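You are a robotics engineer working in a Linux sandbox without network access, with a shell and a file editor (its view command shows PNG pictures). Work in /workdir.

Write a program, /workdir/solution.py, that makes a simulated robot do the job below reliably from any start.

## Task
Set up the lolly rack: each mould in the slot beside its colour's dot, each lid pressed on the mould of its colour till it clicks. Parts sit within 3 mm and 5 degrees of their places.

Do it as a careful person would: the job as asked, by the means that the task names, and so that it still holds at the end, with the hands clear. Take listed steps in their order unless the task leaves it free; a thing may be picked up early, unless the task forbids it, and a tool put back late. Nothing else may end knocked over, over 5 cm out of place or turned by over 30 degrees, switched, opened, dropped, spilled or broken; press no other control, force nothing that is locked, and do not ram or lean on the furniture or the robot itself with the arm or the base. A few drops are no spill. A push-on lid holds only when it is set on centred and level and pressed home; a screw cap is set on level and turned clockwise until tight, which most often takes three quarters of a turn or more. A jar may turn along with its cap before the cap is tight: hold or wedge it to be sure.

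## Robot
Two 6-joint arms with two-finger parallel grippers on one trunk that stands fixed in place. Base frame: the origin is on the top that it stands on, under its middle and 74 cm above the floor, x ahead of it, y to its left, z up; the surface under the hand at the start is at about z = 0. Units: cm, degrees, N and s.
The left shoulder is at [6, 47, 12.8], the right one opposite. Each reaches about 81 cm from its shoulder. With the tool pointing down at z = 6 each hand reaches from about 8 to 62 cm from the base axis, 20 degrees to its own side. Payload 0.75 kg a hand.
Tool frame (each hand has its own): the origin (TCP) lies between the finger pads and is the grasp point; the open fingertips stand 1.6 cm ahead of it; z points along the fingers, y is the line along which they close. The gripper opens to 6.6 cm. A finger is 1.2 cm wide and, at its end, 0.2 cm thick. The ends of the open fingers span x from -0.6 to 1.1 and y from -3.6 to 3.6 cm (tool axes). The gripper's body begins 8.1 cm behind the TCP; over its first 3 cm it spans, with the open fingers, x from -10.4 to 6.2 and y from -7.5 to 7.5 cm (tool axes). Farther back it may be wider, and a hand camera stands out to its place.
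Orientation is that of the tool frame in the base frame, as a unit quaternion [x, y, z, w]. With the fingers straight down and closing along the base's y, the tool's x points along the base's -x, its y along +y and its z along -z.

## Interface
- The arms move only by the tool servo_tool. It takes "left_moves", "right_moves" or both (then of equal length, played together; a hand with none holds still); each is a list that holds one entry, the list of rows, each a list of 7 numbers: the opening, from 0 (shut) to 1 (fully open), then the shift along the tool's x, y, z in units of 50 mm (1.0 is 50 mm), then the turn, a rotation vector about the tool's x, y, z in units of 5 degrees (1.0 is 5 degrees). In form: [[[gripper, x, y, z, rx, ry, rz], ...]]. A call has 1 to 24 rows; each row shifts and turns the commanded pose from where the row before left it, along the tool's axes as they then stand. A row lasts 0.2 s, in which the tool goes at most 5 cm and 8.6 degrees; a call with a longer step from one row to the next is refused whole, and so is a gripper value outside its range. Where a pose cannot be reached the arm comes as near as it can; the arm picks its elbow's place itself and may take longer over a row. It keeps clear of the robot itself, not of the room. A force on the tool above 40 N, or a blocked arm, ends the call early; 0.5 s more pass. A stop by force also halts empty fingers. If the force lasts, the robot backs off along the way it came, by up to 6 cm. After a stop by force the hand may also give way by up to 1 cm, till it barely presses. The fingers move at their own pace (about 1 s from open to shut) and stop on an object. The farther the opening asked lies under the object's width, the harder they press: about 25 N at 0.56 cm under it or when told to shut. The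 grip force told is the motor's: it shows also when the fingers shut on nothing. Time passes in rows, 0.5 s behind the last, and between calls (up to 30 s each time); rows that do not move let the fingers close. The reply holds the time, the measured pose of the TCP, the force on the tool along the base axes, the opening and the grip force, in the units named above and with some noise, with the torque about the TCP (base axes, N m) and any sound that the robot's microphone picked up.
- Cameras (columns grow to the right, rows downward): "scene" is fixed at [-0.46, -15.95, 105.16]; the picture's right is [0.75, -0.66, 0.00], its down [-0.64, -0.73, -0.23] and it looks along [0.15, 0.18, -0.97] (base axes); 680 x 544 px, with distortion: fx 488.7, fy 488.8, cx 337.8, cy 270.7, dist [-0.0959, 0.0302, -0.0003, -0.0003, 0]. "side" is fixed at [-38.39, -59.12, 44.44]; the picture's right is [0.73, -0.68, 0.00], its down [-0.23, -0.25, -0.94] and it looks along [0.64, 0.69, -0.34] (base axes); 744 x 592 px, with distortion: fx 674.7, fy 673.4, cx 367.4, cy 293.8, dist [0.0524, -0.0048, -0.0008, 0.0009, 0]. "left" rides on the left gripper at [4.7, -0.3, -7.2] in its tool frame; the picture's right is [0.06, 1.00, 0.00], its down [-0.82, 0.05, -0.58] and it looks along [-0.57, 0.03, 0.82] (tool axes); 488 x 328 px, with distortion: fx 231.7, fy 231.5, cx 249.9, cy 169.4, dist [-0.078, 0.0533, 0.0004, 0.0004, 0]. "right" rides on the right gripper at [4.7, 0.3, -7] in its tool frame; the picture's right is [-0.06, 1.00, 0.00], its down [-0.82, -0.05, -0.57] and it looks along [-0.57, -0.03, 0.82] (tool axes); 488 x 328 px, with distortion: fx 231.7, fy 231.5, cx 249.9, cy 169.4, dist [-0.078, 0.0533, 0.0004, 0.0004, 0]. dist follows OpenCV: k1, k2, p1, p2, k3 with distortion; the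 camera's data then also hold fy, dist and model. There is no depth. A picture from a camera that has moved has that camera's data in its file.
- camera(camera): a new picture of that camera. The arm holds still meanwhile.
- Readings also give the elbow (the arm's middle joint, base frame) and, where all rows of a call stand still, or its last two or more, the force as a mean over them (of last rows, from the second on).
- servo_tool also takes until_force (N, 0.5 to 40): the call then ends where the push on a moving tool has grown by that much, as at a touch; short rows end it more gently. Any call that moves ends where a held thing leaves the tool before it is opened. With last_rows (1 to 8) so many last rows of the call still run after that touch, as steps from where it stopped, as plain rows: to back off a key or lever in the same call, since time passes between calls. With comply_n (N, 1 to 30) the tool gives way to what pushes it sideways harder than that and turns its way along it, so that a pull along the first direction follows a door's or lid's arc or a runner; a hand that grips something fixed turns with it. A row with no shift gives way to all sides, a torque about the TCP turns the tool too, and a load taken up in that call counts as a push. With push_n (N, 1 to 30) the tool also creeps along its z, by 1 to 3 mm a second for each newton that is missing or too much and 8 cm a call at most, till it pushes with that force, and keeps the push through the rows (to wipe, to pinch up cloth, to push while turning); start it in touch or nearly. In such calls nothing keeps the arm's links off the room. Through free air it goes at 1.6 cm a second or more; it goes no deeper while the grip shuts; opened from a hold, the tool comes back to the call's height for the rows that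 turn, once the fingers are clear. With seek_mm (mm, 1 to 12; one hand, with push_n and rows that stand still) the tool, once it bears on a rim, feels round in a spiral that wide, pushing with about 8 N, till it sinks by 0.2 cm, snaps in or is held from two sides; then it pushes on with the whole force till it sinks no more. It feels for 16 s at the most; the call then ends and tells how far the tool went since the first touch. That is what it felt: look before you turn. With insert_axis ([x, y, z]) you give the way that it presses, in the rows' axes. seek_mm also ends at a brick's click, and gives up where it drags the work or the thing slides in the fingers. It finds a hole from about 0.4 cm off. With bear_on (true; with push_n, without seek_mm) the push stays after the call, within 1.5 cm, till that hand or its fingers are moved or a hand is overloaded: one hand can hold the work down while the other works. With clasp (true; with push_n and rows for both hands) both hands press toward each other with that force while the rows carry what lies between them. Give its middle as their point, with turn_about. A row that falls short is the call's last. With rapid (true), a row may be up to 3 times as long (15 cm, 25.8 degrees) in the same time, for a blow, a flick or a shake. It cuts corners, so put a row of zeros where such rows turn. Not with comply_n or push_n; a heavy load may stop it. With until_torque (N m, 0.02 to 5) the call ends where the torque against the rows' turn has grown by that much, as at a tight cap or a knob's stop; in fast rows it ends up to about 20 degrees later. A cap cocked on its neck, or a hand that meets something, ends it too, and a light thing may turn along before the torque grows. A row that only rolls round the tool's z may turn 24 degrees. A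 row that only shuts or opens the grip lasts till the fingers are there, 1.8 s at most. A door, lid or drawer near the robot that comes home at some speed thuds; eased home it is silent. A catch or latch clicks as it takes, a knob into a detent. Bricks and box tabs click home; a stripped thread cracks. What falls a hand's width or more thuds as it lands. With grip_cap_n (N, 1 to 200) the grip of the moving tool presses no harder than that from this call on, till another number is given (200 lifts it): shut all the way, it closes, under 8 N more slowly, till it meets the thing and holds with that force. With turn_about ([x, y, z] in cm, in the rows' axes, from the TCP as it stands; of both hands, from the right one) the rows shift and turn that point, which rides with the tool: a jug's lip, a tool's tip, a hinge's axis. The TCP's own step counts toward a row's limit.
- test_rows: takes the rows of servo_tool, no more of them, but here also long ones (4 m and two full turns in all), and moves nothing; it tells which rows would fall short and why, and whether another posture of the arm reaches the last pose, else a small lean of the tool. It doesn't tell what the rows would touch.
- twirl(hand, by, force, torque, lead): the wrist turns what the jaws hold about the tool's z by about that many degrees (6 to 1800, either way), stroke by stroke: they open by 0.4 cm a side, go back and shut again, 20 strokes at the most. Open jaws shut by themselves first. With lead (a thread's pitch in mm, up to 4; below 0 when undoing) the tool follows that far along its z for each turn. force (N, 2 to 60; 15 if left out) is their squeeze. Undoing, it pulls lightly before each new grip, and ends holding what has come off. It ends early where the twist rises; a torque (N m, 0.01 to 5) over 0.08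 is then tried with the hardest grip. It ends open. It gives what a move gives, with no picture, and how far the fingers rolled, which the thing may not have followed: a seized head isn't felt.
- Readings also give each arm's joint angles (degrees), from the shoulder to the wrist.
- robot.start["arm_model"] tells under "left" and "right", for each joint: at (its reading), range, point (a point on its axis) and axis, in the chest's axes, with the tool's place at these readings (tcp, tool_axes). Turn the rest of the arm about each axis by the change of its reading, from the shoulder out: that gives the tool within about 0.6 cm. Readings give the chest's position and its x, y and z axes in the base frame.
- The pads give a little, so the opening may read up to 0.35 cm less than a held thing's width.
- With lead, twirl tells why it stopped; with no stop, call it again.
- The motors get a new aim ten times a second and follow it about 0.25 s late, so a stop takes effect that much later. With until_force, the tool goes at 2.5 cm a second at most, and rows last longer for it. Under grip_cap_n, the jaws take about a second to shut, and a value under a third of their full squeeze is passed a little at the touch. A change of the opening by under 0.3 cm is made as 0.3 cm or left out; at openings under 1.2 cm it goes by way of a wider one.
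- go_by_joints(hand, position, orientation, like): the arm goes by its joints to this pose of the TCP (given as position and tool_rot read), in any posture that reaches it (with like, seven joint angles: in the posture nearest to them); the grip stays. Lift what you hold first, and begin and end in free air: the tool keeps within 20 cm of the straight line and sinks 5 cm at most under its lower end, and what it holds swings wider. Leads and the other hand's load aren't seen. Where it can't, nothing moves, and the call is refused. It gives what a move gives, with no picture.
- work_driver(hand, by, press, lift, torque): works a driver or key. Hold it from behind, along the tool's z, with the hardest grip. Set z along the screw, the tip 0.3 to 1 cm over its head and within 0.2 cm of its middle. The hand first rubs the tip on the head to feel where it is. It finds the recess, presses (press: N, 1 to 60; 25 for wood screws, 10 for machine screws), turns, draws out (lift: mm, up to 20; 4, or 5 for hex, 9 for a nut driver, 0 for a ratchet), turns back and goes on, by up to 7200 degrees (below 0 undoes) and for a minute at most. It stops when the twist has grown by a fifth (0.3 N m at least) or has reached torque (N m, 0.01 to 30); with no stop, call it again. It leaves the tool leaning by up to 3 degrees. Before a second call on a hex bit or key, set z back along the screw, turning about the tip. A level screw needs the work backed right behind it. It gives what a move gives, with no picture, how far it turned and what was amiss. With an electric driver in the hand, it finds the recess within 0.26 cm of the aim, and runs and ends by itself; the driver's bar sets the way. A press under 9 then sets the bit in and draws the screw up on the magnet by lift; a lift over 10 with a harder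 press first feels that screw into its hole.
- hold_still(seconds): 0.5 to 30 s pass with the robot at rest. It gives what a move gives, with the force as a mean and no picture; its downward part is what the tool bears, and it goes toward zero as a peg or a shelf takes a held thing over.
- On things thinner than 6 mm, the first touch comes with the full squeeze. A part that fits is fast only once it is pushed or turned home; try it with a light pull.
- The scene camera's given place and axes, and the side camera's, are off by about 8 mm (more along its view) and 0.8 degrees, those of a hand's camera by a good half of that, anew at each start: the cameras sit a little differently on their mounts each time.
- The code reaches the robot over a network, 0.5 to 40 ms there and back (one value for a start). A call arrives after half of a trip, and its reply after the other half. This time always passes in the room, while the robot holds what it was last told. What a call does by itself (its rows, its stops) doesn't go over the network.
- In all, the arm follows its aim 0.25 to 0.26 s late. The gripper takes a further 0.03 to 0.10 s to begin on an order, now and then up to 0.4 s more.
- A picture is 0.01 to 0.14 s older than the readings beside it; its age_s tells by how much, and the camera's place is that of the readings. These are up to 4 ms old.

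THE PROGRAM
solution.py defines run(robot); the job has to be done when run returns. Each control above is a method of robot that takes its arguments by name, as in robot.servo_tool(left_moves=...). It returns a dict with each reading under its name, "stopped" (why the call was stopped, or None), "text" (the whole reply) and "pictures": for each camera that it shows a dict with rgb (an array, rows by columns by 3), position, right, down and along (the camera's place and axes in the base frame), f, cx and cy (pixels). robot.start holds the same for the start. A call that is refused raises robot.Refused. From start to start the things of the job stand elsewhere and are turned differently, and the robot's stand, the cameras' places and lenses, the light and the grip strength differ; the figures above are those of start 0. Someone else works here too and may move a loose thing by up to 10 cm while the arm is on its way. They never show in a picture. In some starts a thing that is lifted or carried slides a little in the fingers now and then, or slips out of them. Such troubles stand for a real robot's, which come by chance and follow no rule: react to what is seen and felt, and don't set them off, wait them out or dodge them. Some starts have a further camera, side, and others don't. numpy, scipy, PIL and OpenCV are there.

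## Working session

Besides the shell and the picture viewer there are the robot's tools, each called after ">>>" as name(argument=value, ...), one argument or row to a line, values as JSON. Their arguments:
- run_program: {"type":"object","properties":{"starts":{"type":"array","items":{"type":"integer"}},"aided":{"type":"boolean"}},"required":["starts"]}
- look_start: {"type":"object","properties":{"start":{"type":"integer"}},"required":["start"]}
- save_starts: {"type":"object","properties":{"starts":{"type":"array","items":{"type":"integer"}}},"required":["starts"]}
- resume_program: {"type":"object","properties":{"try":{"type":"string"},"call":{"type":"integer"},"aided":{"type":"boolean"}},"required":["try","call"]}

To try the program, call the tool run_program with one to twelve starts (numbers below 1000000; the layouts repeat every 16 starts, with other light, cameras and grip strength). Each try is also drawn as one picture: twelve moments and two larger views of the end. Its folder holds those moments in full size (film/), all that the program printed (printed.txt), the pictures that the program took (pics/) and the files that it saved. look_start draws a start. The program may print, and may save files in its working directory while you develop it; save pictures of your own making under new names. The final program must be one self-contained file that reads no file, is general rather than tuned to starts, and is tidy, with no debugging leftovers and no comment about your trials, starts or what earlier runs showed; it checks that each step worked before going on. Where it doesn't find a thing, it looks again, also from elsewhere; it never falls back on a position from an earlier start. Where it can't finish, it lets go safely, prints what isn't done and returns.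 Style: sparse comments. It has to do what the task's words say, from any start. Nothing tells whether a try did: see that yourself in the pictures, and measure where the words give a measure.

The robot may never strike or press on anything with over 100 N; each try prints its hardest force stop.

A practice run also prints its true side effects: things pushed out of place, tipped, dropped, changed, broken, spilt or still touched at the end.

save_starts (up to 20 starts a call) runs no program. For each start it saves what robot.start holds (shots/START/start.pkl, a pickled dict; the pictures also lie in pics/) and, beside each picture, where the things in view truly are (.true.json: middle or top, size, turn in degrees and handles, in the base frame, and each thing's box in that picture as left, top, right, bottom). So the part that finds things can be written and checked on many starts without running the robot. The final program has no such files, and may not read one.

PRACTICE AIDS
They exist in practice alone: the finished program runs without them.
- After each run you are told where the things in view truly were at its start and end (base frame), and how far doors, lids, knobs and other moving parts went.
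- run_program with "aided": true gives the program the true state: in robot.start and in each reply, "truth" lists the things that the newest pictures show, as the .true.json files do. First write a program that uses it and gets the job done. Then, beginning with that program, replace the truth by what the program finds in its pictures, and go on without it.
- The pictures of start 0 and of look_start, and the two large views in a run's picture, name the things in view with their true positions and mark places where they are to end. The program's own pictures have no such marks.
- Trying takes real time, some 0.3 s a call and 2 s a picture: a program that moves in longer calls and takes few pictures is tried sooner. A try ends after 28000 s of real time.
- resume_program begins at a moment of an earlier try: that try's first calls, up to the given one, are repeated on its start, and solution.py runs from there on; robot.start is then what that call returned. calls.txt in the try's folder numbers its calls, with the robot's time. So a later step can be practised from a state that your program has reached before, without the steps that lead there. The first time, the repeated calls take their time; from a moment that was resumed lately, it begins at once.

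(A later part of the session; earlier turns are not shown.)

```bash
        return (self.rack.T if rack is None else rack) @ pose(p=(sx * SLOT[0], sy * SLOT[1], COLLAR))

    def twin(self, part):
        return (self.lids if part.shape is MOULD else self.moulds)[part.colour]

    def things(self):
        """All whose place is known; what is held or home moves with its hand or the rack."""
        for part in self.parts:
            if part.arm:
                part.T = part.arm.T @ part.arm.grip
            elif part.home:
                part.T = self.seat(part.colour)
        return [t for t in (self.rack, self.holder, self.leaflet, *self.parts) if t.T is not None]

    def hand_boxes(self, arm, without=()):
        """The boxes of a hand and its load, in the tool frame."""
        if arm.part and arm.part not in without:
            return np.vstack([gripper(arm.width), placed(arm.grip, arm.part.shape.boxes)])
        return gripper(arm.width)

    def arm_boxes(self, arm, q, hand):
        upper, fore, tool, _ = arm.kin.frames(q)
        return np.concatenate([placed(upper, UPPER_ARM), placed(fore, FOREARM), placed(tool, hand)], -3)

    def boxes(self, without=(), arms=()):
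        """What stands about, and these arms as they are now."""
        return np.vstack([TABLE, TRUNK, *(t.boxes for t in self.things() if t not in without and not t.arm),
                          *(self.arm_boxes(arm, arm.q, self.hand_boxes(arm, without)) for arm in arms)])

    def gauge(self, arm, hand, around, most=4.0):
        """A function that tells how far the arm, with these boxes for its hand, keeps clear in given postures."""
        bases = np.vstack([a.kin.base for a in self.arms.values()])

        def free(q):
            boxes = self.arm_boxes(arm, q, hand)
            least = np.minimum(clearance(boxes, around, most), clearance(boxes[..., 2:, :, :], bases, most))
            camera = boxes[..., 2 + 2 * len(FINGER) + 2, :, :].reshape(-1, 4, 4)
            own = [separation(camera, boxes[..., k, :, :].reshape(-1, 4, 4)).reshape(least.shape) for k in (0, 1)]
            return np.minimum(least, 2 * np.minimum(*own))
        return free
E
cat > src/plan.py <<'E'
from world import *

LEVERS = np.radians([55, 60, 45, 20, 28, 12])  # about how far the hand goes for a degree of each joint
HOVER = {MOULD: MOULD_HEIGHT - COLLAR + 1.4, LID: STICK_END + 1.2}
HANDOVER, SET_DOWN = 3.0, 3.2


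class Planner:
    """Finds free paths, places to look from, and the grasps and changes of grasp that bring a part home."""

    def __init__(self, world):
        self.world = world
        self.random = np.random.default_rng(1)
        self.air = pose(Rotation.random(5000, 2).as_matrix(), self.random.uniform((16, -24, 17), (42, 24, 30), (5000, 3)))
        spots = np.array([flat(*v) for v in self.random.uniform((12, -36, 0), (46, 36, 360), (2500, 3))])
        self.places = {(MOULD, False): spots @ RESTS[MOULD][0][0], (LID, False): spots @ RESTS[LID][0][0],
                       (MOULD, True): self.air, (LID, True): self.air}
        self.efforts = {}

    def route(self, arm, goal, margin, without=()):
        """Postures that lead to the goal and keep the margin, but near an end that has less; or None."""
        world, kin = self.world, arm.kin
        free = world.gauge(arm, world.hand_boxes(arm), world.boxes(without, [world.arms[OTHER[arm.hand]]]), margin + 0.5)
        ends = np.array([arm.q, goal])
        tools, spare, room = kin.forward(ends), free(ends), min(3, kin.room(ends).min() - 0.5)

        def fine(qs):
            far, turned = gap(kin.forward(qs)[:, None], tools)
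            needed = np.minimum(margin, (spare - 0.2 + 0.3 * np.maximum(far + turned / 6 - 4, 0)).min(1))
            return (free(qs) >= needed) & (kin.room(qs) > room)

        middle = line(*tools, 2)[0]
        near = [backed(T, d) for T in tools for d in (4, 9)] + [shifted(T, d * Z) for T in (*tools, middle) for d in (3, 6, 10, 16)]
        scattered = ends[0] + self.random.uniform(-0.1, 1.1, (150, 6)) * (ends[1] - ends[0]) \
            + self.random.normal(0, 1, (150, 6)) * (14, 14, 16, 20, 20, 20) - (0, 10, 0, 0, 0, 0)
        nodes = np.clip(np.vstack([kin.joints(np.array(near)), scattered]), kin.limits[:, 0] + 7, kin.limits[:, 1] - 7)
        nodes = np.vstack([ends, nodes[fine(nodes)][:70]])
        length = np.abs(nodes[:, None] - nodes) @ LEVERS
        heap, paths = [(0.0, 0.0, 0, ())], {}
        for _ in range(300):
            while heap and heap[0][2] in paths:
                heapq.heappop(heap)
            if not heap:
                break
            _, cost, node, before = heapq.heappop(heap)
            if before and not fine(np.linspace(nodes[before[-1]], nodes[node], 2 + int(length[before[-1], node] / 2))).all():
                continue
            paths[node] = before + (node,)
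            if node == 1:
                return [nodes[i] for i in paths[1][1:]]
            for after, step in enumerate(length[node] + 8):
                heapq.heappush(heap, (cost + step + 1.3 * length[after, 1], cost + step, after, paths[node]))
        return None

    def sights(self, arm, target, distance, axes, margin, angle=21.0):
        """Of tool poses with these axes, those from which the camera sees the target clearly, and their strains."""
        spot = self.world.calibration.mount(arm.hand)[:3, 3] + distance * turn(Y, -angle)[:, 2]
        poses = pose(axes, target - axes @ spot)
        strain = arm.kin.strain(poses)
        around = self.world.boxes(arms=[self.world.arms[OTHER[arm.hand]]])
        ok = np.isfinite(strain)
        if ok.any():
            ok[ok] = self.world.gauge(arm, gripper(WIDEST), around, margin + 0.5)(arm.kin.joints(poses[ok])) >= margin
        return poses[ok], strain[ok]

    def vantage(self, arm, part, distance, like, margin):
        """A tool pose, turned little from the given one, for a look at a thing."""
        turns = unit(self.random.normal(size=(160, 3))) * np.radians(np.linspace(0, 75, 160))[:, None]
        poses, strain = self.sights(arm, part.middle, distance, Rotation.from_rotvec(turns).as_matrix() @ like[:3, :3], margin)
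        if not len(poses):
            return None
        eyes = (poses @ self.world.calibration.mount(arm.hand))[:, :3, 3]
        around, points = self.world.boxes([part], [self.world.arms[OTHER[arm.hand]]]), apply(part.T, part.shape.points[::5])
        blocked = np.array([hidden(eye, points, around).mean() for eye in eyes])
        return poses[np.argmin(gap(poses, like)[1] / 8 + strain + 8 * blocked)]

    def effort(self, arm, poses):
        """The strain of going straight through tool poses that lie along the first axis."""
        jump = np.abs(np.diff(arm.kin.joints(poses), axis=0)).max((0, -1))
        return np.where(jump < 45, arm.kin.strain(poses).mean(0) + ramp(poses[0, ..., 2, 2], -0.6, 0.4) ** 2 * 2, np.inf)

    def squeeze(self, arm, hand, poses, around, least=0.12):
        """A cost for tight places along tool poses, infinite for too tight ones."""
        spare = self.world.gauge(arm, hand, around, 1.5)(arm.kin.joints(poses)).min()
        return 2.5 * ramp(spare, 1.2, 0) ** 2 if spare > least else math.inf

    def lift_needed(self, part):
        fixtures = [t for t in (self.world.rack, self.world.holder) if t.T is not None]
        tops = [t.T[2, 3] for t in fixtures if clearance(part.boxes, t.boxes) < (0.5 if part.T[2, 2] > 0.8 else -0.5)]
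        return max([2.5] + [top + 1 - apply(part.T, part.shape.vertices)[:, 2].min() for top in tops])

    def pick_cost(self, arm, part, grasp, around, lift):
        way = part.T @ grasp.way_in()
        up = np.array([shifted(way[0], d * lift * Z) for d in (0, 0.5, 1)])
        cost = self.effort(arm, np.vstack([way[::-1], up[1:]])) + 0.8 * (between(way[0, :3, 2], -Z) / 45) ** 2
        if cost < math.inf and way[0, 2, 2] < -0.4:
            cost += self.squeeze(arm, gripper(grasp.opening), way, around)
            return cost if cost == math.inf else cost + 0.3 * self.squeeze(arm, gripper(grasp.width), up[1:], around)
        return math.inf

    def fit_cost(self, arm, part, grasp):
        """The cost of bringing a part home from this grasp, and whether to give it a half turn for that."""
        tilt = between(grasp.T[:3, 2], -Z)
        if not grasp.head or tilt > 50:
            return math.inf, False
        options = []
        for flipped in (False, True):
            T = self.world.seat(part.colour) @ (HALF_TURN if flipped else np.eye(4)) @ grasp.T
            way = np.array([shifted(T, d * Z) for d in (0.6 if part.shape is MOULD else 0.1, 4, HOVER[part.shape] + 0.5)])
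            cost = self.effort(arm, way) + (tilt / 18) ** 2 + 0.3 * (grasp.across and part.shape is LID)
            if cost < math.inf:
                cost += self.squeeze(arm, gripper(grasp.opening), way, self.world.boxes([part, self.world.twin(part)]))
            options.append((cost, flipped))
        return min(options)

    def reach(self, arm, shape, grasp, in_air):
        """The effort of taking or leaving a part with this grasp at each of the places for a change of grasp."""
        key = arm.hand, grasp, in_air
        if key not in self.efforts:
            T = self.places[shape, in_air] @ grasp.T
            cost = self.effort(arm, np.array([T, backed(T, 9) if in_air else shifted(T, 9 * Z)]))
            self.efforts[key] = cost + (T[:, 2, 3] / 30 if in_air else np.where(T[:, 2, 2] < -0.6, 2 + 2 * T[:, 2, 2], np.inf))
        return self.efforts[key]

    def change(self, part, giver, held, taker, grasp, in_air):
        """The cost and the part's pose for a change of grasp, from hand to hand or by way of the table."""
        world, shape = self.world, part.shape
        if in_air and min(clearance(placed(g.way_in(), gripper(g.opening)), placed(h.T, gripper(h.opening))).min()
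                          for g, h in ((grasp, held), (held, grasp))) < 1.0:
            return math.inf, None
        costs = self.reach(giver, shape, held, in_air) + self.reach(taker, shape, grasp, in_air)
        order = np.argsort(costs)[:60]
        order = order[np.isfinite(costs[order])]
        if not len(order):
            return math.inf, None
        places, around = self.places[shape, in_air][order], world.boxes([part])
        ok = clearance(placed(places, shape.boxes), around[1:], 6) >= 5
        for arm, g in ((giver, held), (taker, grasp)):
            T = places @ g.T
            q = arm.kin.joints(np.array([T, backed(T, 9 if in_air else 4)]))
            ok &= world.gauge(arm, gripper(g.opening), around[0 if in_air else 1:])(q).min(0) >= 3
            ok &= clearance(placed(T, gripper(g.opening)), TABLE) > 0.15
        for i in np.flatnonzero(ok)[:5]:
            giving = world.arm_boxes(giver, giver.kin.joints(places[i] @ held.T), gripper(held.opening))
            taking = taker.kin.joints(np.array([backed(places[i] @ grasp.T, d) for d in (0, 9)]))
            if not in_air or world.gauge(taker, gripper(grasp.opening), giving)(taking).min() > 0.9:
                return costs[order[i]], places[i]
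        return math.inf, None

    def plan(self, part, taker=None):
        """The cheapest steps that bring the part home, each as (kind, arm, grasp, detail); or None."""
        arms, grasps = list(self.world.arms.values()), GRASPS[part.shape]
        fits = {(arm, g): self.fit_cost(arm, part, g) for arm in arms for g in grasps}
        if part.arm:
            fits[part.arm, part.arm.grasp] = self.fit_cost(part.arm, part, part.arm.grasp)
        best = {arm.hand: min(fits[arm, g][0] for g in grasps) for arm in arms}
        heap, seen, count = [], set(), itertools.count()

        def push(cost, steps, arm, g, kind):
            by_hand = 2 * HANDOVER + best[arm.hand] if g.head else HANDOVER + best[OTHER[arm.hand]]
            rest = min(fits[arm, g][0], 1.5 + min(by_hand, SET_DOWN + min(best.values()) + (part.shape is LID) * 6))
            if cost + rest < math.inf:
                heapq.heappush(heap, (cost + rest, next(count), cost, steps, arm, g, kind))

        if part.arm:
            push(0, [("hold", part.arm, part.arm.grasp, None)], part.arm, part.arm.grasp, None)
        else:
            around, lift = self.world.boxes([part]), self.lift_needed(part)
            for arm, g in itertools.product([taker] if taker else arms, grasps):
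                push(self.pick_cost(arm, part, g, around, lift), [("pick", arm, g, None)], arm, g, None)
        for _ in range(4000):
            if not heap:
                break
            _, _, cost, steps, arm, g, kind = heapq.heappop(heap)
            if kind == "fit":
                return [s for s in steps if s[0] != "hold"] + [("fit", arm, g, fits[arm, g][1])]
            if (arm, g) in seen:
                continue
            if kind:
                extra, place = self.change(part, *steps[-1][1:3], arm, g, kind == "hand over")
                push(cost + extra, steps + [(kind, arm, g, place)], arm, g, None)
                continue
            seen.add((arm, g))
            if fits[arm, g][0] < math.inf:
                heapq.heappush(heap, (cost + fits[arm, g][0], next(count), cost, steps, arm, g, "fit"))
            for other, h in itertools.product(arms, grasps):
                if other is not arm and h.head != g.head:
                    push(cost + HANDOVER + 1, steps, other, h, "hand over")
                push(cost + SET_DOWN + 1 + (part.shape is LID) * 6, steps, other, h, "set down")
        return None
E
cat > dev/dv.py <<'E'
import sys,pickle,json,time; sys.path[:0]=['/workdir/src','/workdir/dev']
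from plan import *
from truth import truth,start
np.set_printoptions(suppress=True,linewidth=220,precision=2)
def true_pose(t):
    c=np.array(t['centre'],float); n=t['name']
    if n=='lolly rack': return flat(c[0],c[1],t['yaw'],8.2)
    if n=='lid holder': return flat(c[0],c[1],t['yaw']+90,6.8)
    if n=='leaflet': return flat(c[0],c[1],t['yaw']+90)@pose(p=(-9.65,0,0))
    R=turn(Z,t['yaw'])@turn(X,t['tilt']); sh=MOULD if 'mould' in n else LID
    return pose(R,c-R@sh.middle)
def named(W):
    d={'lolly rack':W.rack,'lid holder':W.holder,'leaflet':W.leaflet}; d.update({str(p):p for p in W.parts}); return d
def layout(s):
    T={}
    for k in [s%16+16*i for i in range(8)]:
        for n,t in truth(k).items(): T.setdefault(n,t)
    return T
class Fake:
    def __init__(s,st): s.start=st
def true_world(s):
    W=World(Fake(start(s)))
    for n,t in layout(s).items():
        if n in named(W): named(W)[n].T=true_pose(t)
    W.dots=dict(blue=(1,1),green=(-1,1),red=(-1,-1),yellow=(1,-1)); return W
def draw(v,items,k=2):
    im=cv2.resize(np.clip(v.rgb*1.3,0,255).astype(np.uint8),None,fx=k,fy=k,interpolation=cv2.INTER_CUBIC)
    for parts in items:
        pts,uv,n=parts if isinstance(parts,tuple) else outline(v,parts,3)
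        for p,s in zip(uv,v.shows(pts)):
            if abs(p).max()<2000: cv2.circle(im,tuple(((p+.5)*k-.5).round().astype(int)),0 if k<2 else 1,(255,0,255) if s else (0,255,255),-1)
    return im
def sheet(ims,cols,f='dev/a.png'):
    h=max(i.shape[0] for i in ims);w=max(i.shape[1] for i in ims); W=np.zeros((h*((len(ims)+cols-1)//cols),w*cols,3),np.uint8)
    for i,im in enumerate(ims): W[i//cols*h:i//cols*h+im.shape[0],i%cols*w:i%cols*w+im.shape[1]]=im
    cv2.imwrite(f,W[...,::-1])
def show(steps):
    if steps is None: return 'NONE'
    return ' > '.join('%s %s %s%s%d'%(k,a.hand[0].upper(),'H' if g.head else 'T','x' if g.across else 'y',g.pitch) if k!='fit' else 'fit' for k,a,g,d in steps)
E
cat > dev/pl1.py <<'E'
from dv import *
for s in map(int,sys.argv[1:]):
    W=true_world(s); P=Planner(W); print('---',s,[n for n,t in named(W).items() if t.T is None])
    for p in W.parts:
        if p.T is None: p.home=True; continue
        t=time.time(); st=P.plan(p); print('  ',str(p).ljust(13),p.middle[:2].round(),show(st),'%.1fs'%(time.time()-t)); p.home=True
E
(python3 dev/pl1.py 0 1 2 3 4 5 6 7 > /tmp/a.txt 2>&1 &  python3 dev/pl1.py 8 9 10 11 12 13 14 15 > /tmp/b.txt 2>&1; wait); cat /tmp/a.txt /tmp/b.txt
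```

```text
--- 0 []
   blue mould    [21. 36.] pick L Hy0 > fit 0.3s
   green mould   [25. 26.] pick L Hy7 > fit 0.3s
   yellow mould  [35. 25.] pick L Hy0 > fit 0.3s
   red mould     [35. 36.] pick L Hy7 > fit 0.2s
   blue lid      [ 31. -23.] pick R Tx-90 > hand over L Hy0 > fit 1.7s
   green lid     [ 42. -21.] pick R Tx90 > hand over L Hy7 > fit 0.8s
   yellow lid    [ 19. -29.] pick R Tx-120 > hand over L Hy0 > fit 1.3s
   red lid       [ 37. -33.] pick R Hy14 > fit 0.3s
--- 1 []
   blue mould    [20. 39.] pick L Hx7 > fit 0.3s
   green mould   [16. 20.] pick L Hx0 > fit 0.3s
   yellow mould  [36. 24.] pick L Hx-21 > fit 0.3s
   red mould     [21. 27.] pick L Hx7 > fit 0.3s
   blue lid      [ 35. -25.] pick R Tx-120 > hand over L Hy7 > fit 2.6s
   green lid     [ 49. -38.] pick R Tx-120 > hand over L Hy0 > fit 1.3s
   yellow lid    [ 24. -38.] pick R Tx90 > hand over L Hx21 > fit 1.4s
   red lid       [ 42. -31.] pick R Hy0 > fit 0.3s
--- 2 []
   blue mould    [29. 23.] pick L Hx0 > fit 0.2s
   green mould   [9. 8.] pick L Hx0 > fit 0.3s
   yellow mould  [39. 25.] pick L Hx0 > fit 0.2s
   red mould     [32. 43.] pick L Hx0 > fit 0.3s
   blue lid      [ 23. -48.] pick R Tx90 > hand over L Hy0 > fit 2.7s
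   green lid     [ 47. -31.] pick R Tx90 > hand over L Hy0 > fit 3.1s
   yellow lid    [ 27. -16.] pick R Tx90 > hand over L Hx0 > fit 2.1s
   red lid       [ 35. -43.] pick R Tx-120 > hand over L Hy-7 > fit 1.3s
--- 3 []
   blue mould    [20. 34.] pick L Hy0 > fit 0.3s
   green mould   [22. 25.] pick L Hy0 > fit 0.3s
   yellow mould  [31. 24.] pick L Hy0 > fit 0.3s
   red mould     [28. 36.] pick L Hx0 > fit 0.3s
   blue lid      [ 10. -26.] pick R Hy0 > fit 0.3s
   green lid     [ 30. -20.] pick R Tx90 > hand over L Hy0 > fit 3.0s
   yellow lid    [ 19. -12.] pick R Tx90 > hand over L Hy0 > fit 1.9s
   red lid       [ 16. -26.] pick R Hy21 > fit 0.3s
--- 4 []
   blue mould    [25. 49.] pick L Hx7 > fit 0.3s
   green mould   [19. 25.] pick L Hy0 > fit 0.3s
   yellow mould  [43. 24.] pick L Hx0 > fit 0.3s
   red mould     [35. 34.] pick L Hx0 > fit 0.2s
   blue lid      [ 27. -18.] pick R Tx-120 > hand over L Hx7 > fit 2.6s
   green lid     [ 41. -28.] pick R Tx-120 > hand over L Hx7 > fit 1.5s
   yellow lid    [ 14. -30.] pick R Tx120 > hand over L Hy0 > fit 2.3s
   red lid       [ 36. -21.] pick R Hx90 > hand over L Ty120 > hand over R Hy28 > fit 5.8s
--- 5 []
   blue mould    [26. 43.] pick L Hy0 > fit 0.3s
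   green mould   [ 8. 10.] pick R Hx7 > fit 0.3s
   yellow mould  [36. 14.] pick L Hy0 > fit 0.3s
   red mould     [29. 32.] pick L Hy0 > set down R Hy0 > fit 0.4s
   blue lid      [ 25. -45.] pick R Tx-90 > hand over L Hy0 > fit 2.5s
   green lid     [ 45. -40.] pick R Tx90 > hand over L Hy21 > fit 0.7s
   yellow lid    [ 18. -23.] pick R Tx120 > hand over L Hy0 > fit 1.0s
   red lid       [ 32. -23.] pick R Tx-105 > hand over L Hy21 > fit 0.2s
--- 6 []
   blue mould    [33. 16.] pick L Hx7 > fit 0.3s
   green mould   [23. 10.] pick L Hy0 > fit 0.3s
   yellow mould  [46. 11.] pick L Hx-21 > fit 0.2s
   red mould     [35. 40.] pick L Hx14 > fit 0.3s
   blue lid      [ 25. -20.] pick R Tx90 > hand over L Hx7 > fit 0.9s
   green lid     [ 40. -34.] NONE 0.2s
   yellow lid    [ 14. -20.] pick R Tx75 > hand over L Hx21 > fit 0.3s
   red lid       [ 30. -36.] pick R Tx-120 > hand over L Hx21 > fit 0.5s
--- 7 []
   blue mould    [20. 34.] pick L Hy0 > fit 0.3s
   green mould   [30. 26.] pick L Hx0 > fit 0.3s
   yellow mould  [36. 34.] pick L Hx0 > fit 0.3s
   red mould     [42. 28.] pick L Hy0 > fit 0.3s
   blue lid      [ 31. -19.] NONE 0.2s
   green lid     [46. -7.] pick R Tx90 > hand over L Hy0 > fit 2.2s
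   yellow lid    [ 23. -19.] pick R Tx90 > hand over L Hy0 > fit 2.6s
   red lid       [ 43. -16.] pick R Hx105 > hand over L Ty120 > hand over R Hy28 > fit 4.3s
--- 8 ['leaflet']
   blue mould    [37. 17.] pick L Hx-21 > fit 0.3s
   green mould   [15.  9.] pick R Hx7 > fit 0.3s
   yellow mould  [26.  9.] pick L Hx7 > fit 0.3s
   red mould     [35. 28.] pick L Hx-21 > fit 0.3s
   blue lid      [ 33. -39.] pick R Hy0 > fit 0.3s
   green lid     [ 55. -43.] pick R Tx-120 > hand over L Hx-36 > fit 0.7s
   yellow lid    [ 27. -46.] pick R Hy0 > fit 0.3s
   red lid       [ 39. -29.] pick R Tx105 > hand over L Hx21 > fit 1.1s
--- 9 []
   blue mould    [32. 54.] pick L Hy0 > fit 0.3s
   green mould   [16. 31.] pick L Hy0 > fit 0.3s
   yellow mould  [27. 34.] pick L Hx0 > fit 0.3s
   red mould     [52. 38.] pick L Hy0 > fit 0.3s
   blue lid      [ 19. -20.] pick R Hx105 > set down R Tx90 > hand over L Hy0 > fit 6.8s
   green lid     [ 39. -25.] NONE 19.3s
   yellow lid    [ 25. -36.] pick R Tx-120 > hand over L Hy7 > fit 2.0s
   red lid       [24. -8.] pick R Tx90 > hand over L Hy0 > fit 3.0s
--- 10 []
   blue mould    [20. 31.] pick L Hx0 > fit 0.3s
   green mould   [29. 20.] pick L Hy0 > fit 0.3s
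   yellow mould  [37. 22.] pick L Hy7 > fit 0.3s
   red mould     [28. 32.] pick L Hy0 > fit 0.3s
   blue lid      [ 32. -22.] pick R Hx14 > fit 0.2s
   green lid     [ 40. -37.] pick R Hx90 > hand over L Ty90 > hand over R Hx14 > fit 5.6s
   yellow lid    [ 17. -30.] pick R Tx-120 > hand over L Hy7 > fit 2.5s
   red lid       [ 39. -24.] pick R Hy0 > fit 0.3s
--- 11 []
   blue mould    [24. 32.] pick L Hy0 > fit 0.3s
   green mould   [31. 20.] pick L Hx0 > fit 0.3s
   yellow mould  [48. 25.] pick L Hx7 > fit 0.3s
   red mould     [41. 46.] pick L Hx0 > fit 0.3s
   blue lid      [ 31. -33.] pick R Hx14 > fit 0.3s
   green lid     [ 49. -28.] pick R Hx105 > hand over L Ty120 > hand over R Hx14 > fit 2.8s
   yellow lid    [ 25. -17.] pick R Tx90 > hand over L Hy14 > fit 2.5s
   red lid       [ 34. -19.] pick R Tx90 > hand over L Hy0 > fit 1.5s
--- 12 []
   blue mould    [20. 36.] pick L Hy14 > fit 0.3s
   green mould   [30. 22.] pick L Hx-7 > set down R Hx0 > fit 1.4s
   yellow mould  [22.  8.] pick R Hy7 > fit 0.3s
   red mould     [50. 22.] pick L Hy0 > set down R Hx0 > fit 0.3s
   blue lid      [ 31. -46.] pick R Hx75 > hand over L Ty-90 > hand over R Hy-7 > fit 11.0s
   green lid     [ 49. -41.] pick R Hx90 > hand over L Ty-90 > hand over R Hy-7 > fit 11.4s
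   yellow lid    [ 17. -31.] pick R Tx90 > hand over L Hy14 > fit 0.9s
   red lid       [ 39. -33.] pick R Hy0 > fit 0.3s
--- 13 []
   blue mould    [25. 34.] pick L Hx0 > fit 0.3s
   green mould   [16. 17.] pick L Hy0 > fit 0.4s
   yellow mould  [24. 26.] pick L Hy0 > fit 0.4s
   red mould     [37. 40.] pick L Hy7 > fit 0.3s
   blue lid      [ 26. -35.] NONE 0.2s
   green lid     [ 46. -23.] pick R Hx105 > hand over L Ty-120 > hand over R Hy-7 > fit 8.6s
   yellow lid    [ 12. -28.] pick R Tx90 > hand over L Hy0 > fit 1.4s
   red lid       [ 35. -36.] NONE 0.2s
--- 14 []
   blue mould    [17. 35.] pick L Hx0 > set down R Hx0 > fit 0.3s
   green mould   [15. 19.] pick L Hx0 > set down R Hx0 > fit 0.3s
   yellow mould  [42.  6.] pick L Hx-21 > fit 0.3s
   red mould     [43. 24.] pick L Hx0 > set down R Hx0 > fit 0.4s
   blue lid      [ 29. -49.] pick R Hy0 > fit 0.3s
   green lid     [ 47. -38.] pick R Hx105 > hand over L Ty-120 > hand over R Hy-7 > fit 13.5s
   yellow lid    [ 19. -30.] pick R Tx105 > hand over L Hx28 > fit 0.6s
   red lid       [ 37. -37.] pick R Tx105 > hand over L Hx-28 > fit 0.8s
--- 15 []
   blue mould    [14. 32.] pick L Hy-21 > fit 0.3s
   green mould   [14. 12.] pick L Hy0 > fit 0.3s
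   yellow mould  [35.  8.] pick R Hx-21 > fit 0.3s
   red mould     [36. 29.] pick L Hy7 > fit 0.3s
   blue lid      [ 30. -43.] pick R Hy0 > fit 0.2s
   green lid     [ 47. -37.] pick R Tx90 > hand over L Hy7 > fit 1.2s
   yellow lid    [ 20. -35.] pick R Hx90 > hand over L Ty-90 > hand over R Hy-7 > fit 14.7s
   red lid       [ 37. -34.] pick R Tx90 > hand over L Hy14 > fit 1.5s
```

```bash
cd /workdir; ls; wc -l src/*.py dev/*.py; cat src/geo.py src/shapes.py
```

```text
dev
pics
runs
shots
solution.py
src
src_old
start0
  136 src/arm.py
   72 src/calib.py
  162 src/geo.py
   84 src/kin.py
  190 src/plan.py
  116 src/shapes.py
  232 src/vision.py
   75 src/world.py
   18 dev/col.py
   39 dev/dv.py
   28 dev/ex.py
   37 dev/fi1.py
   18 dev/fr1.py
   15 dev/gr1.py
   14 dev/ih1.py
    8 dev/k1.py
   15 dev/mont.py
    6 dev/pl1.py
   29 dev/rk1.py
   54 dev/rk2.py
   27 dev/rk3.py
   39 dev/sh1.py
   18 dev/sh2.py
   25 dev/simple.py
   12 dev/tk.py
   13 dev/truth.py
 1482 total
"""Sets up the lolly rack: each mould in the slot by its colour's dot, then each lid pressed onto its mould."""

import heapq
import itertools
import math

import cv2
import numpy as np
from scipy.spatial.transform import Rotation

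X, Y, Z = np.eye(3)
HANDS = ("left", "right")
OTHER = {"left": "right", "right": "left"}


class Trouble(Exception):
    """A step did not work out."""


# Poses are 4 x 4 matrices in cm; small changes are six numbers: a shift and a rotation vector.

def norm(v):
    return np.linalg.norm(v, axis=-1)


def unit(v):
    v = np.asarray(v, float)
    return v / np.maximum(norm(v), 1e-12)[..., None]


def rot(vec):
    return cv2.Rodrigues(np.asarray(vec, float).reshape(3, 1))[0]


def rotvec(R):
    return Rotation.from_matrix(R).as_rotvec()


def turn(axis, degrees):
    return rot(unit(axis) * math.radians(degrees))


def between(a, b):
    return np.degrees(np.arccos(np.clip((unit(a) * unit(b)).sum(-1), -1, 1)))


def pose(R=np.eye(3), p=(0, 0, 0)):
    T = np.zeros(np.broadcast_shapes(np.shape(R)[:-2], np.shape(p)[:-1]) + (4, 4))
    T[..., :3, :3], T[..., :3, 3], T[..., 3, 3] = R, p, 1
    return T


def inv(T):
    return pose(T[:3, :3].T, -T[:3, :3].T @ T[:3, 3])


def apply(T, pts):
    return np.asarray(pts, float) @ T[:3, :3].T + T[:3, 3]


def shifted(T, v):
    return pose(T[..., :3, :3], T[..., :3, 3] + v)


def backed(T, distance):
    return shifted(T, -distance * T[..., :3, 2])


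def nudged(T, d):
    """T shifted by d[:3] and turned about its own origin by d[3:], both in the outer frame."""
    return pose(rot(d[3:]) @ T[:3, :3], T[:3, 3] + d[:3])


def offset(A, B):
    """The d with nudged(A, d) == B."""
    return np.concatenate([B[:3, 3] - A[:3, 3], rotvec(B[:3, :3] @ A[:3, :3].T)])


def gap(A, B):
    """Distance in cm and angle in degrees between poses."""
    cosine = ((A[..., :3, :3] * B[..., :3, :3]).sum((-1, -2)) - 1) / 2
    return norm(A[..., :3, 3] - B[..., :3, 3]), np.degrees(np.arccos(np.clip(cosine, -1, 1)))


def line(A, B, count):
    """So many poses from A, which is left out, to B."""
    d = offset(A, B)
    return np.array([nudged(A, d * (i + 1) / count) for i in range(count)])


def flat(x, y, yaw, z=0.0):
    return pose(turn(Z, yaw), (x, y, z))


def yaw_of(T):
    return math.degrees(math.atan2(T[1, 0], T[0, 0]))


def spread(shift, degrees, R=np.eye(3)):
    """Covariance of a pose from its deviations along and about the axes R."""
    both = np.kron(np.eye(2), R)
    sigma = np.concatenate([np.broadcast_to(shift, 3), np.radians(np.broadcast_to(degrees, 3))])
    return both @ np.diag(sigma ** 2) @ both.T


def ramp(v, low, high):
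    return np.clip((v - low) / (high - low), 0, 1)


def pointing(p, yaw, tilt=0.0, lean=0.0):
    """A tool pose with the fingers down, tipped toward the camera's heading (yaw) and leaned sideways."""
    return pose(turn(Z, yaw) @ turn(Y, -tilt) @ np.diag([-1.0, 1, -1]) @ turn(X, lean), p)


# A box is a pose whose last row holds its half sizes.

def box(x, y, z):
    low, high = np.array([x, y, z], float).T
    B = pose(p=(low + high) / 2)
    B[3, :3] = (high - low) / 2
    return B


def placed(T, boxes):
    T, boxes = np.asarray(T)[..., None, :, :], np.asarray(boxes)
    out = np.empty(T.shape[:-3] + boxes.shape)
    out[..., :3, :], out[..., 3, :] = T[..., :3, :3] @ boxes[:, :3], boxes[:, 3]
    out[..., :3, 3] += T[..., :3, 3]
    return out


def corners(B):
    return apply(B, np.array(list(itertools.product((-1, 1), repeat=3))) * B[3, :3])


def separation(a, b):
    """Lower bounds on the distances between paired boxes, below zero where they overlap."""
    u, v = a[:, :3, :3].transpose(0, 2, 1), b[:, :3, :3].transpose(0, 2, 1)
    axes = np.concatenate([u, v, unit(np.cross(u[:, :, None], v[:, None]).reshape(-1, 9, 3) + 1e-6)], 1)
    apart = np.abs(axes @ (a[:, :3, 3:] - b[:, :3, 3:]))
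    for c in (a, b):
        apart -= np.abs(axes @ c[:, :3, :3]) @ c[:, 3, :3, None]
    return apart.max((1, 2))


def clearance(A, B, most=4.0):
    """The least distance of each set of boxes in A from the boxes B, up to the given most."""
    each = A.reshape(-1, 4, 4)
    local = each[:, :3, 3] @ B[:, :3, :3] - B[:, None, :3, 3] @ B[:, :3, :3]
    j, i = np.nonzero(norm(np.maximum(np.abs(local) - B[:, None, 3, :3], 0)) - norm(each[:, 3, :3]) < most)
    least = np.full(len(each), float(most))
    np.minimum.at(least, i, separation(each[i], B[j]))
    return least.reshape(A.shape[:-2]).min(-1)


def hidden(eye, pts, boxes):
    """Whether a box stands between the eye and each point."""
    start = (eye - boxes[:, None, :3, 3]) @ boxes[:, :3, :3]
    way = (pts - eye) @ boxes[:, :3, :3] + 1e-9
    t0, t1 = (-boxes[:, None, 3, :3] - start) / way, (boxes[:, None, 3, :3] - start) / way
    near, far = np.minimum(t0, t1).max(-1), np.maximum(t0, t1).min(-1)
    return ((near < far) & (near > 0) & (near < 1 - 0.3 / norm(pts - eye))).any(0)
from geo import *


# Shapes. A mould's origin is the middle of its mouth and a lid's the middle of its plate's underside,
# so the two coincide once the lid is home. The rack's and the holder's origin is the middle of the top.

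COLOURS = ("blue", "green", "yellow", "red")
RACK_TOP, HOLDER_TOP = 8.2, 6.8
MOULD_HEIGHT, COLLAR, PLUG, STICK_END, HANDLE_END = 8.8, 1.2, 0.6, 6.1, 4.8
QUADRANTS = ((1, 1), (-1, 1), (-1, -1), (1, -1))
SLOT, SLOT_HALF, DOT, DOT_RADIUS = (4.5, 3.0), (2.35, 1.25), (8.63, 3.0), 0.91
HALF_TURN = flat(0, 0, 180)
WIDEST, PAD = 6.6, 0.3


def ring(hx, hy, z, radius=0.0):
    """Corners of a rounded rectangle, counter-clockwise."""
    steps = np.radians([0, 30, 60, 90] if radius else [0])
    return np.array([(sx * (hx - radius) + radius * math.cos(k * math.pi / 2 + a),
                      sy * (hy - radius) + radius * math.sin(k * math.pi / 2 + a), z)
                     for k, (sx, sy) in enumerate(QUADRANTS) for a in steps])


class Shape:
    """Convex pieces for the outline, boxes around them for clearance, and points spread through them."""

    def __init__(self, name, pieces):
        self.name = name
        self.pieces = [np.vstack(rings) for rings in pieces]
        self.boxes = np.array([box(*zip(p.min(0), p.max(0))) for p in self.pieces])
        self.vertices = np.vstack(self.pieces)
        self.middle = (self.vertices.min(0) + self.vertices.max(0)) / 2
        grids = [itertools.product(*(np.linspace(-0.7 * h, 0.7 * h, min(7, 1 + round(2 * h))) for h in B[3, :3]))
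                 for B in self.boxes]
        self.points = np.vstack([apply(B, list(grid)) for B, grid in zip(self.boxes, grids)])

    def at(self, T):
        return [apply(T, p) for p in self.pieces]

    def apart(self, A, B):
        """How far the shape moves between two poses, at most; a half turn about its axis changes nothing."""
        return min(norm(apply(A, self.vertices) - apply(T, self.vertices)).max() for T in (B, B @ HALF_TURN))


MOULD = Shape("mould", [[ring(2.7, 1.43, 0, 0.67), ring(2.7, 1.43, -COLLAR, 0.67)],
                        [ring(2.28, 1.17, -COLLAR, 0.5), ring(2.05, 1.07, -MOULD_HEIGHT, 0.5)]])
MOUTH, MOULD_FLOOR = ring(2.13, 1.1, 0, 0.5), ring(1.9, 0.9, -8.5, 0.3)
LID = Shape("lid", [[ring(1.0, 0.58, 0.48, 0.28), ring(1.0, 0.58, 4.52, 0.28), ring(0.72, 0.3, HANDLE_END)],
                    [ring(0.56, 0.15, -PLUG), ring(0.56, 0.15, -5.75), ring(0.26, 0.15, -STICK_END)],
                    [ring(2.87, 1.6, 0, 0.75), ring(2.87, 1.6, 0.48, 0.75)],
                    [ring(1.98, 0.88, 0), ring(1.98, 0.88, -PLUG)]])
RACK = Shape("rack", [[ring(10.5, 6.5, 0), ring(10.5, 6.5, -RACK_TOP)]])
HOLDER = Shape("holder", [[ring(11.8, 4, 0), ring(11.8, 4, -HOLDER_TOP)]])

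# The leaflet's origin is the middle of its foot, with x pointing to its back.
BOARD = pose(turn(Y, 35))
LEAFLET = Shape("leaflet", [[ring(9.6, 21, 0) + 9.6 * X, ring(0.3, 21, 26.5) + 18.9 * X]])
LEAFLET.boxes = np.vstack([placed(BOARD, [box((0, 3), (-21, 21), (0, 32.4))]), [box((9.5, 19.3), (-21, 21), (0, 13))]])

TABLE = np.array([box((-40, 110), (-150, 150), (-30, 0))])
TRUNK = np.array([box((-5.5, 5.5), (-5.5, 5.5), (0, 5)), box((-25, 4), (-4, 4), (5, 12)),
                  box((-25, 2), (-3, 3), (12, 52)), box((-25, 6), (-11, 11), (52, 75))])
ARM_BASE = np.vstack([placed(flat(0, 0, yaw), [box((-10, 10), (-4.2, 4.2), (0, 1.8))]) for yaw in (0, 45, 90, 135)]
                     + [placed(flat(0, 0, yaw), [box((-6, 6), (-3.5, 3.5), (0, 9))]) for yaw in (0, 60, 120)]
                     + [[box((-4.5, 4.5), (-4.5, 4.5), (9, 18)), box((-22, -6), (-5, 5), (0, 6))]])
UPPER_ARM, FOREARM = np.array([box((-4, 4), (-3.5, 3.5), (6, 35))]), np.array([box((-5, 5), (-3.5, 3.5), (-4, 27))])
PALM = np.array([box((-2.5, 2.5), (-7.5, 7.5), (-10, -7.3)), box((2.5, 6.2), (-1.2, 1.2), (-9.4, -7.1)),
                 box((-11.7, -3), (-2.5, 2.5), (-13.9, -9.3)), box((-3.6, 3.6), (-3.6, 3.6), (-23.5, -10))])
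FINGER = np.array([box((-0.35, 1.0), (0, 0.45), (0.9, 1.6)), box((-0.7, 1.15), (0.05, 0.8), (0.1, 0.9)),
                   box((-1.1, 1.4), (0.15, 1.25), (-1.0, 0.1)), box((-1.65, 1.7), (0.25, 1.85), (-2.5, -1.0)),
                   box((-2.3, 2.1), (0.4, 2.5), (-4.0, -2.5)), box((-2.6, 3.15), (0.5, 2.7), (-7.3, -4.0))])


def gripper(width):
    """The boxes of a hand in its tool frame, the fingers first."""
    finger = placed(pose(p=Y * width / 2), FINGER)
    return np.vstack([finger, placed(np.diag([1.0, -1, 1, 1]), finger), PALM])


class Grasp:
    """A way to hold a part: by its head (collar, handle) or tail (body, stick), with the fingers closing
    in a direction about its axis, and the tool pitched from that axis. T is the tool in the part's frame."""

    def __init__(self, shape, head, yaw, pitch):
        self.head, self.pitch, self.across = head, pitch, yaw % 180 == 90
        height = {MOULD: (-5.5, -0.6), LID: (-3.9, 2.6)}[shape][head]
        ahead = 0.9 if shape is LID and head and abs(pitch) > 45 else 0.7 if shape is MOULD and head else 0.4
        self.T = pointing(height * Z, yaw, pitch) @ pose(p=(-PAD, 0, -ahead))
        self.width = 2 * shape.boxes[0 if head else 1][3, 0 if self.across else 1]
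        self.opening = min(WIDEST, max(self.width + 1.4, 2.0))
        others = np.delete(shape.boxes, 0 if head else 1, 0)
        self.fits = min(clearance(placed(self.T, gripper(self.width)), others),
                        clearance(placed(self.way_in(), gripper(self.opening)), shape.boxes).min()) > 0.2

    def way_in(self):
        return np.array([backed(self.T, distance) for distance in (0, 1.5, 3.5)])


HEAD_PITCHES = (0, 7, 14, 21, 28, 36, 45, 60, 75, 90, 105)
TAIL_PITCHES = (60, 75, 90, 105, 120, 140, 160, 180)
GRASPS = {shape: [g for head, pitches in ((True, HEAD_PITCHES), (False, TAIL_PITCHES)) for yaw in (0, 90, 180, 270)
                  for pitch in sorted({*pitches, *(-p for p in pitches if p < 180)})
                  if (g := Grasp(shape, head, yaw, pitch)).fits] for shape in (MOULD, LID)}


def resting(shape, R, floor):
    return pose(R, Z * (floor - (shape.vertices @ R[2]).min()))


# The poses in which a part may come to rest, but for place and heading, each with how likely it is.
RESTS = {MOULD: [(resting(MOULD, np.eye(3), 0), 1.0), (pose(p=Z * (RACK_TOP + COLLAR)), 1.0)]
         + [(resting(MOULD, R, floor), 0.9) for R in (turn(X, 87.3), turn(Y, 85.1)) for floor in (0, RACK_TOP)]
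         + [(resting(MOULD, turn(X, 180), 0), 0.85)],
         LID: [(resting(LID, turn(X, 103), 0), 1.0), (pose(p=Z * (HOLDER_TOP + PLUG)), 1.0),
               (pose(p=Z * (RACK_TOP + COLLAR)), 0.95), (resting(LID, turn(X, 76), 0), 0.85),
               (resting(LID, turn(Y, 114), 0), 0.85), (resting(LID, turn(X, 103), (RACK_TOP + HOLDER_TOP) / 2), 0.85)]}
```

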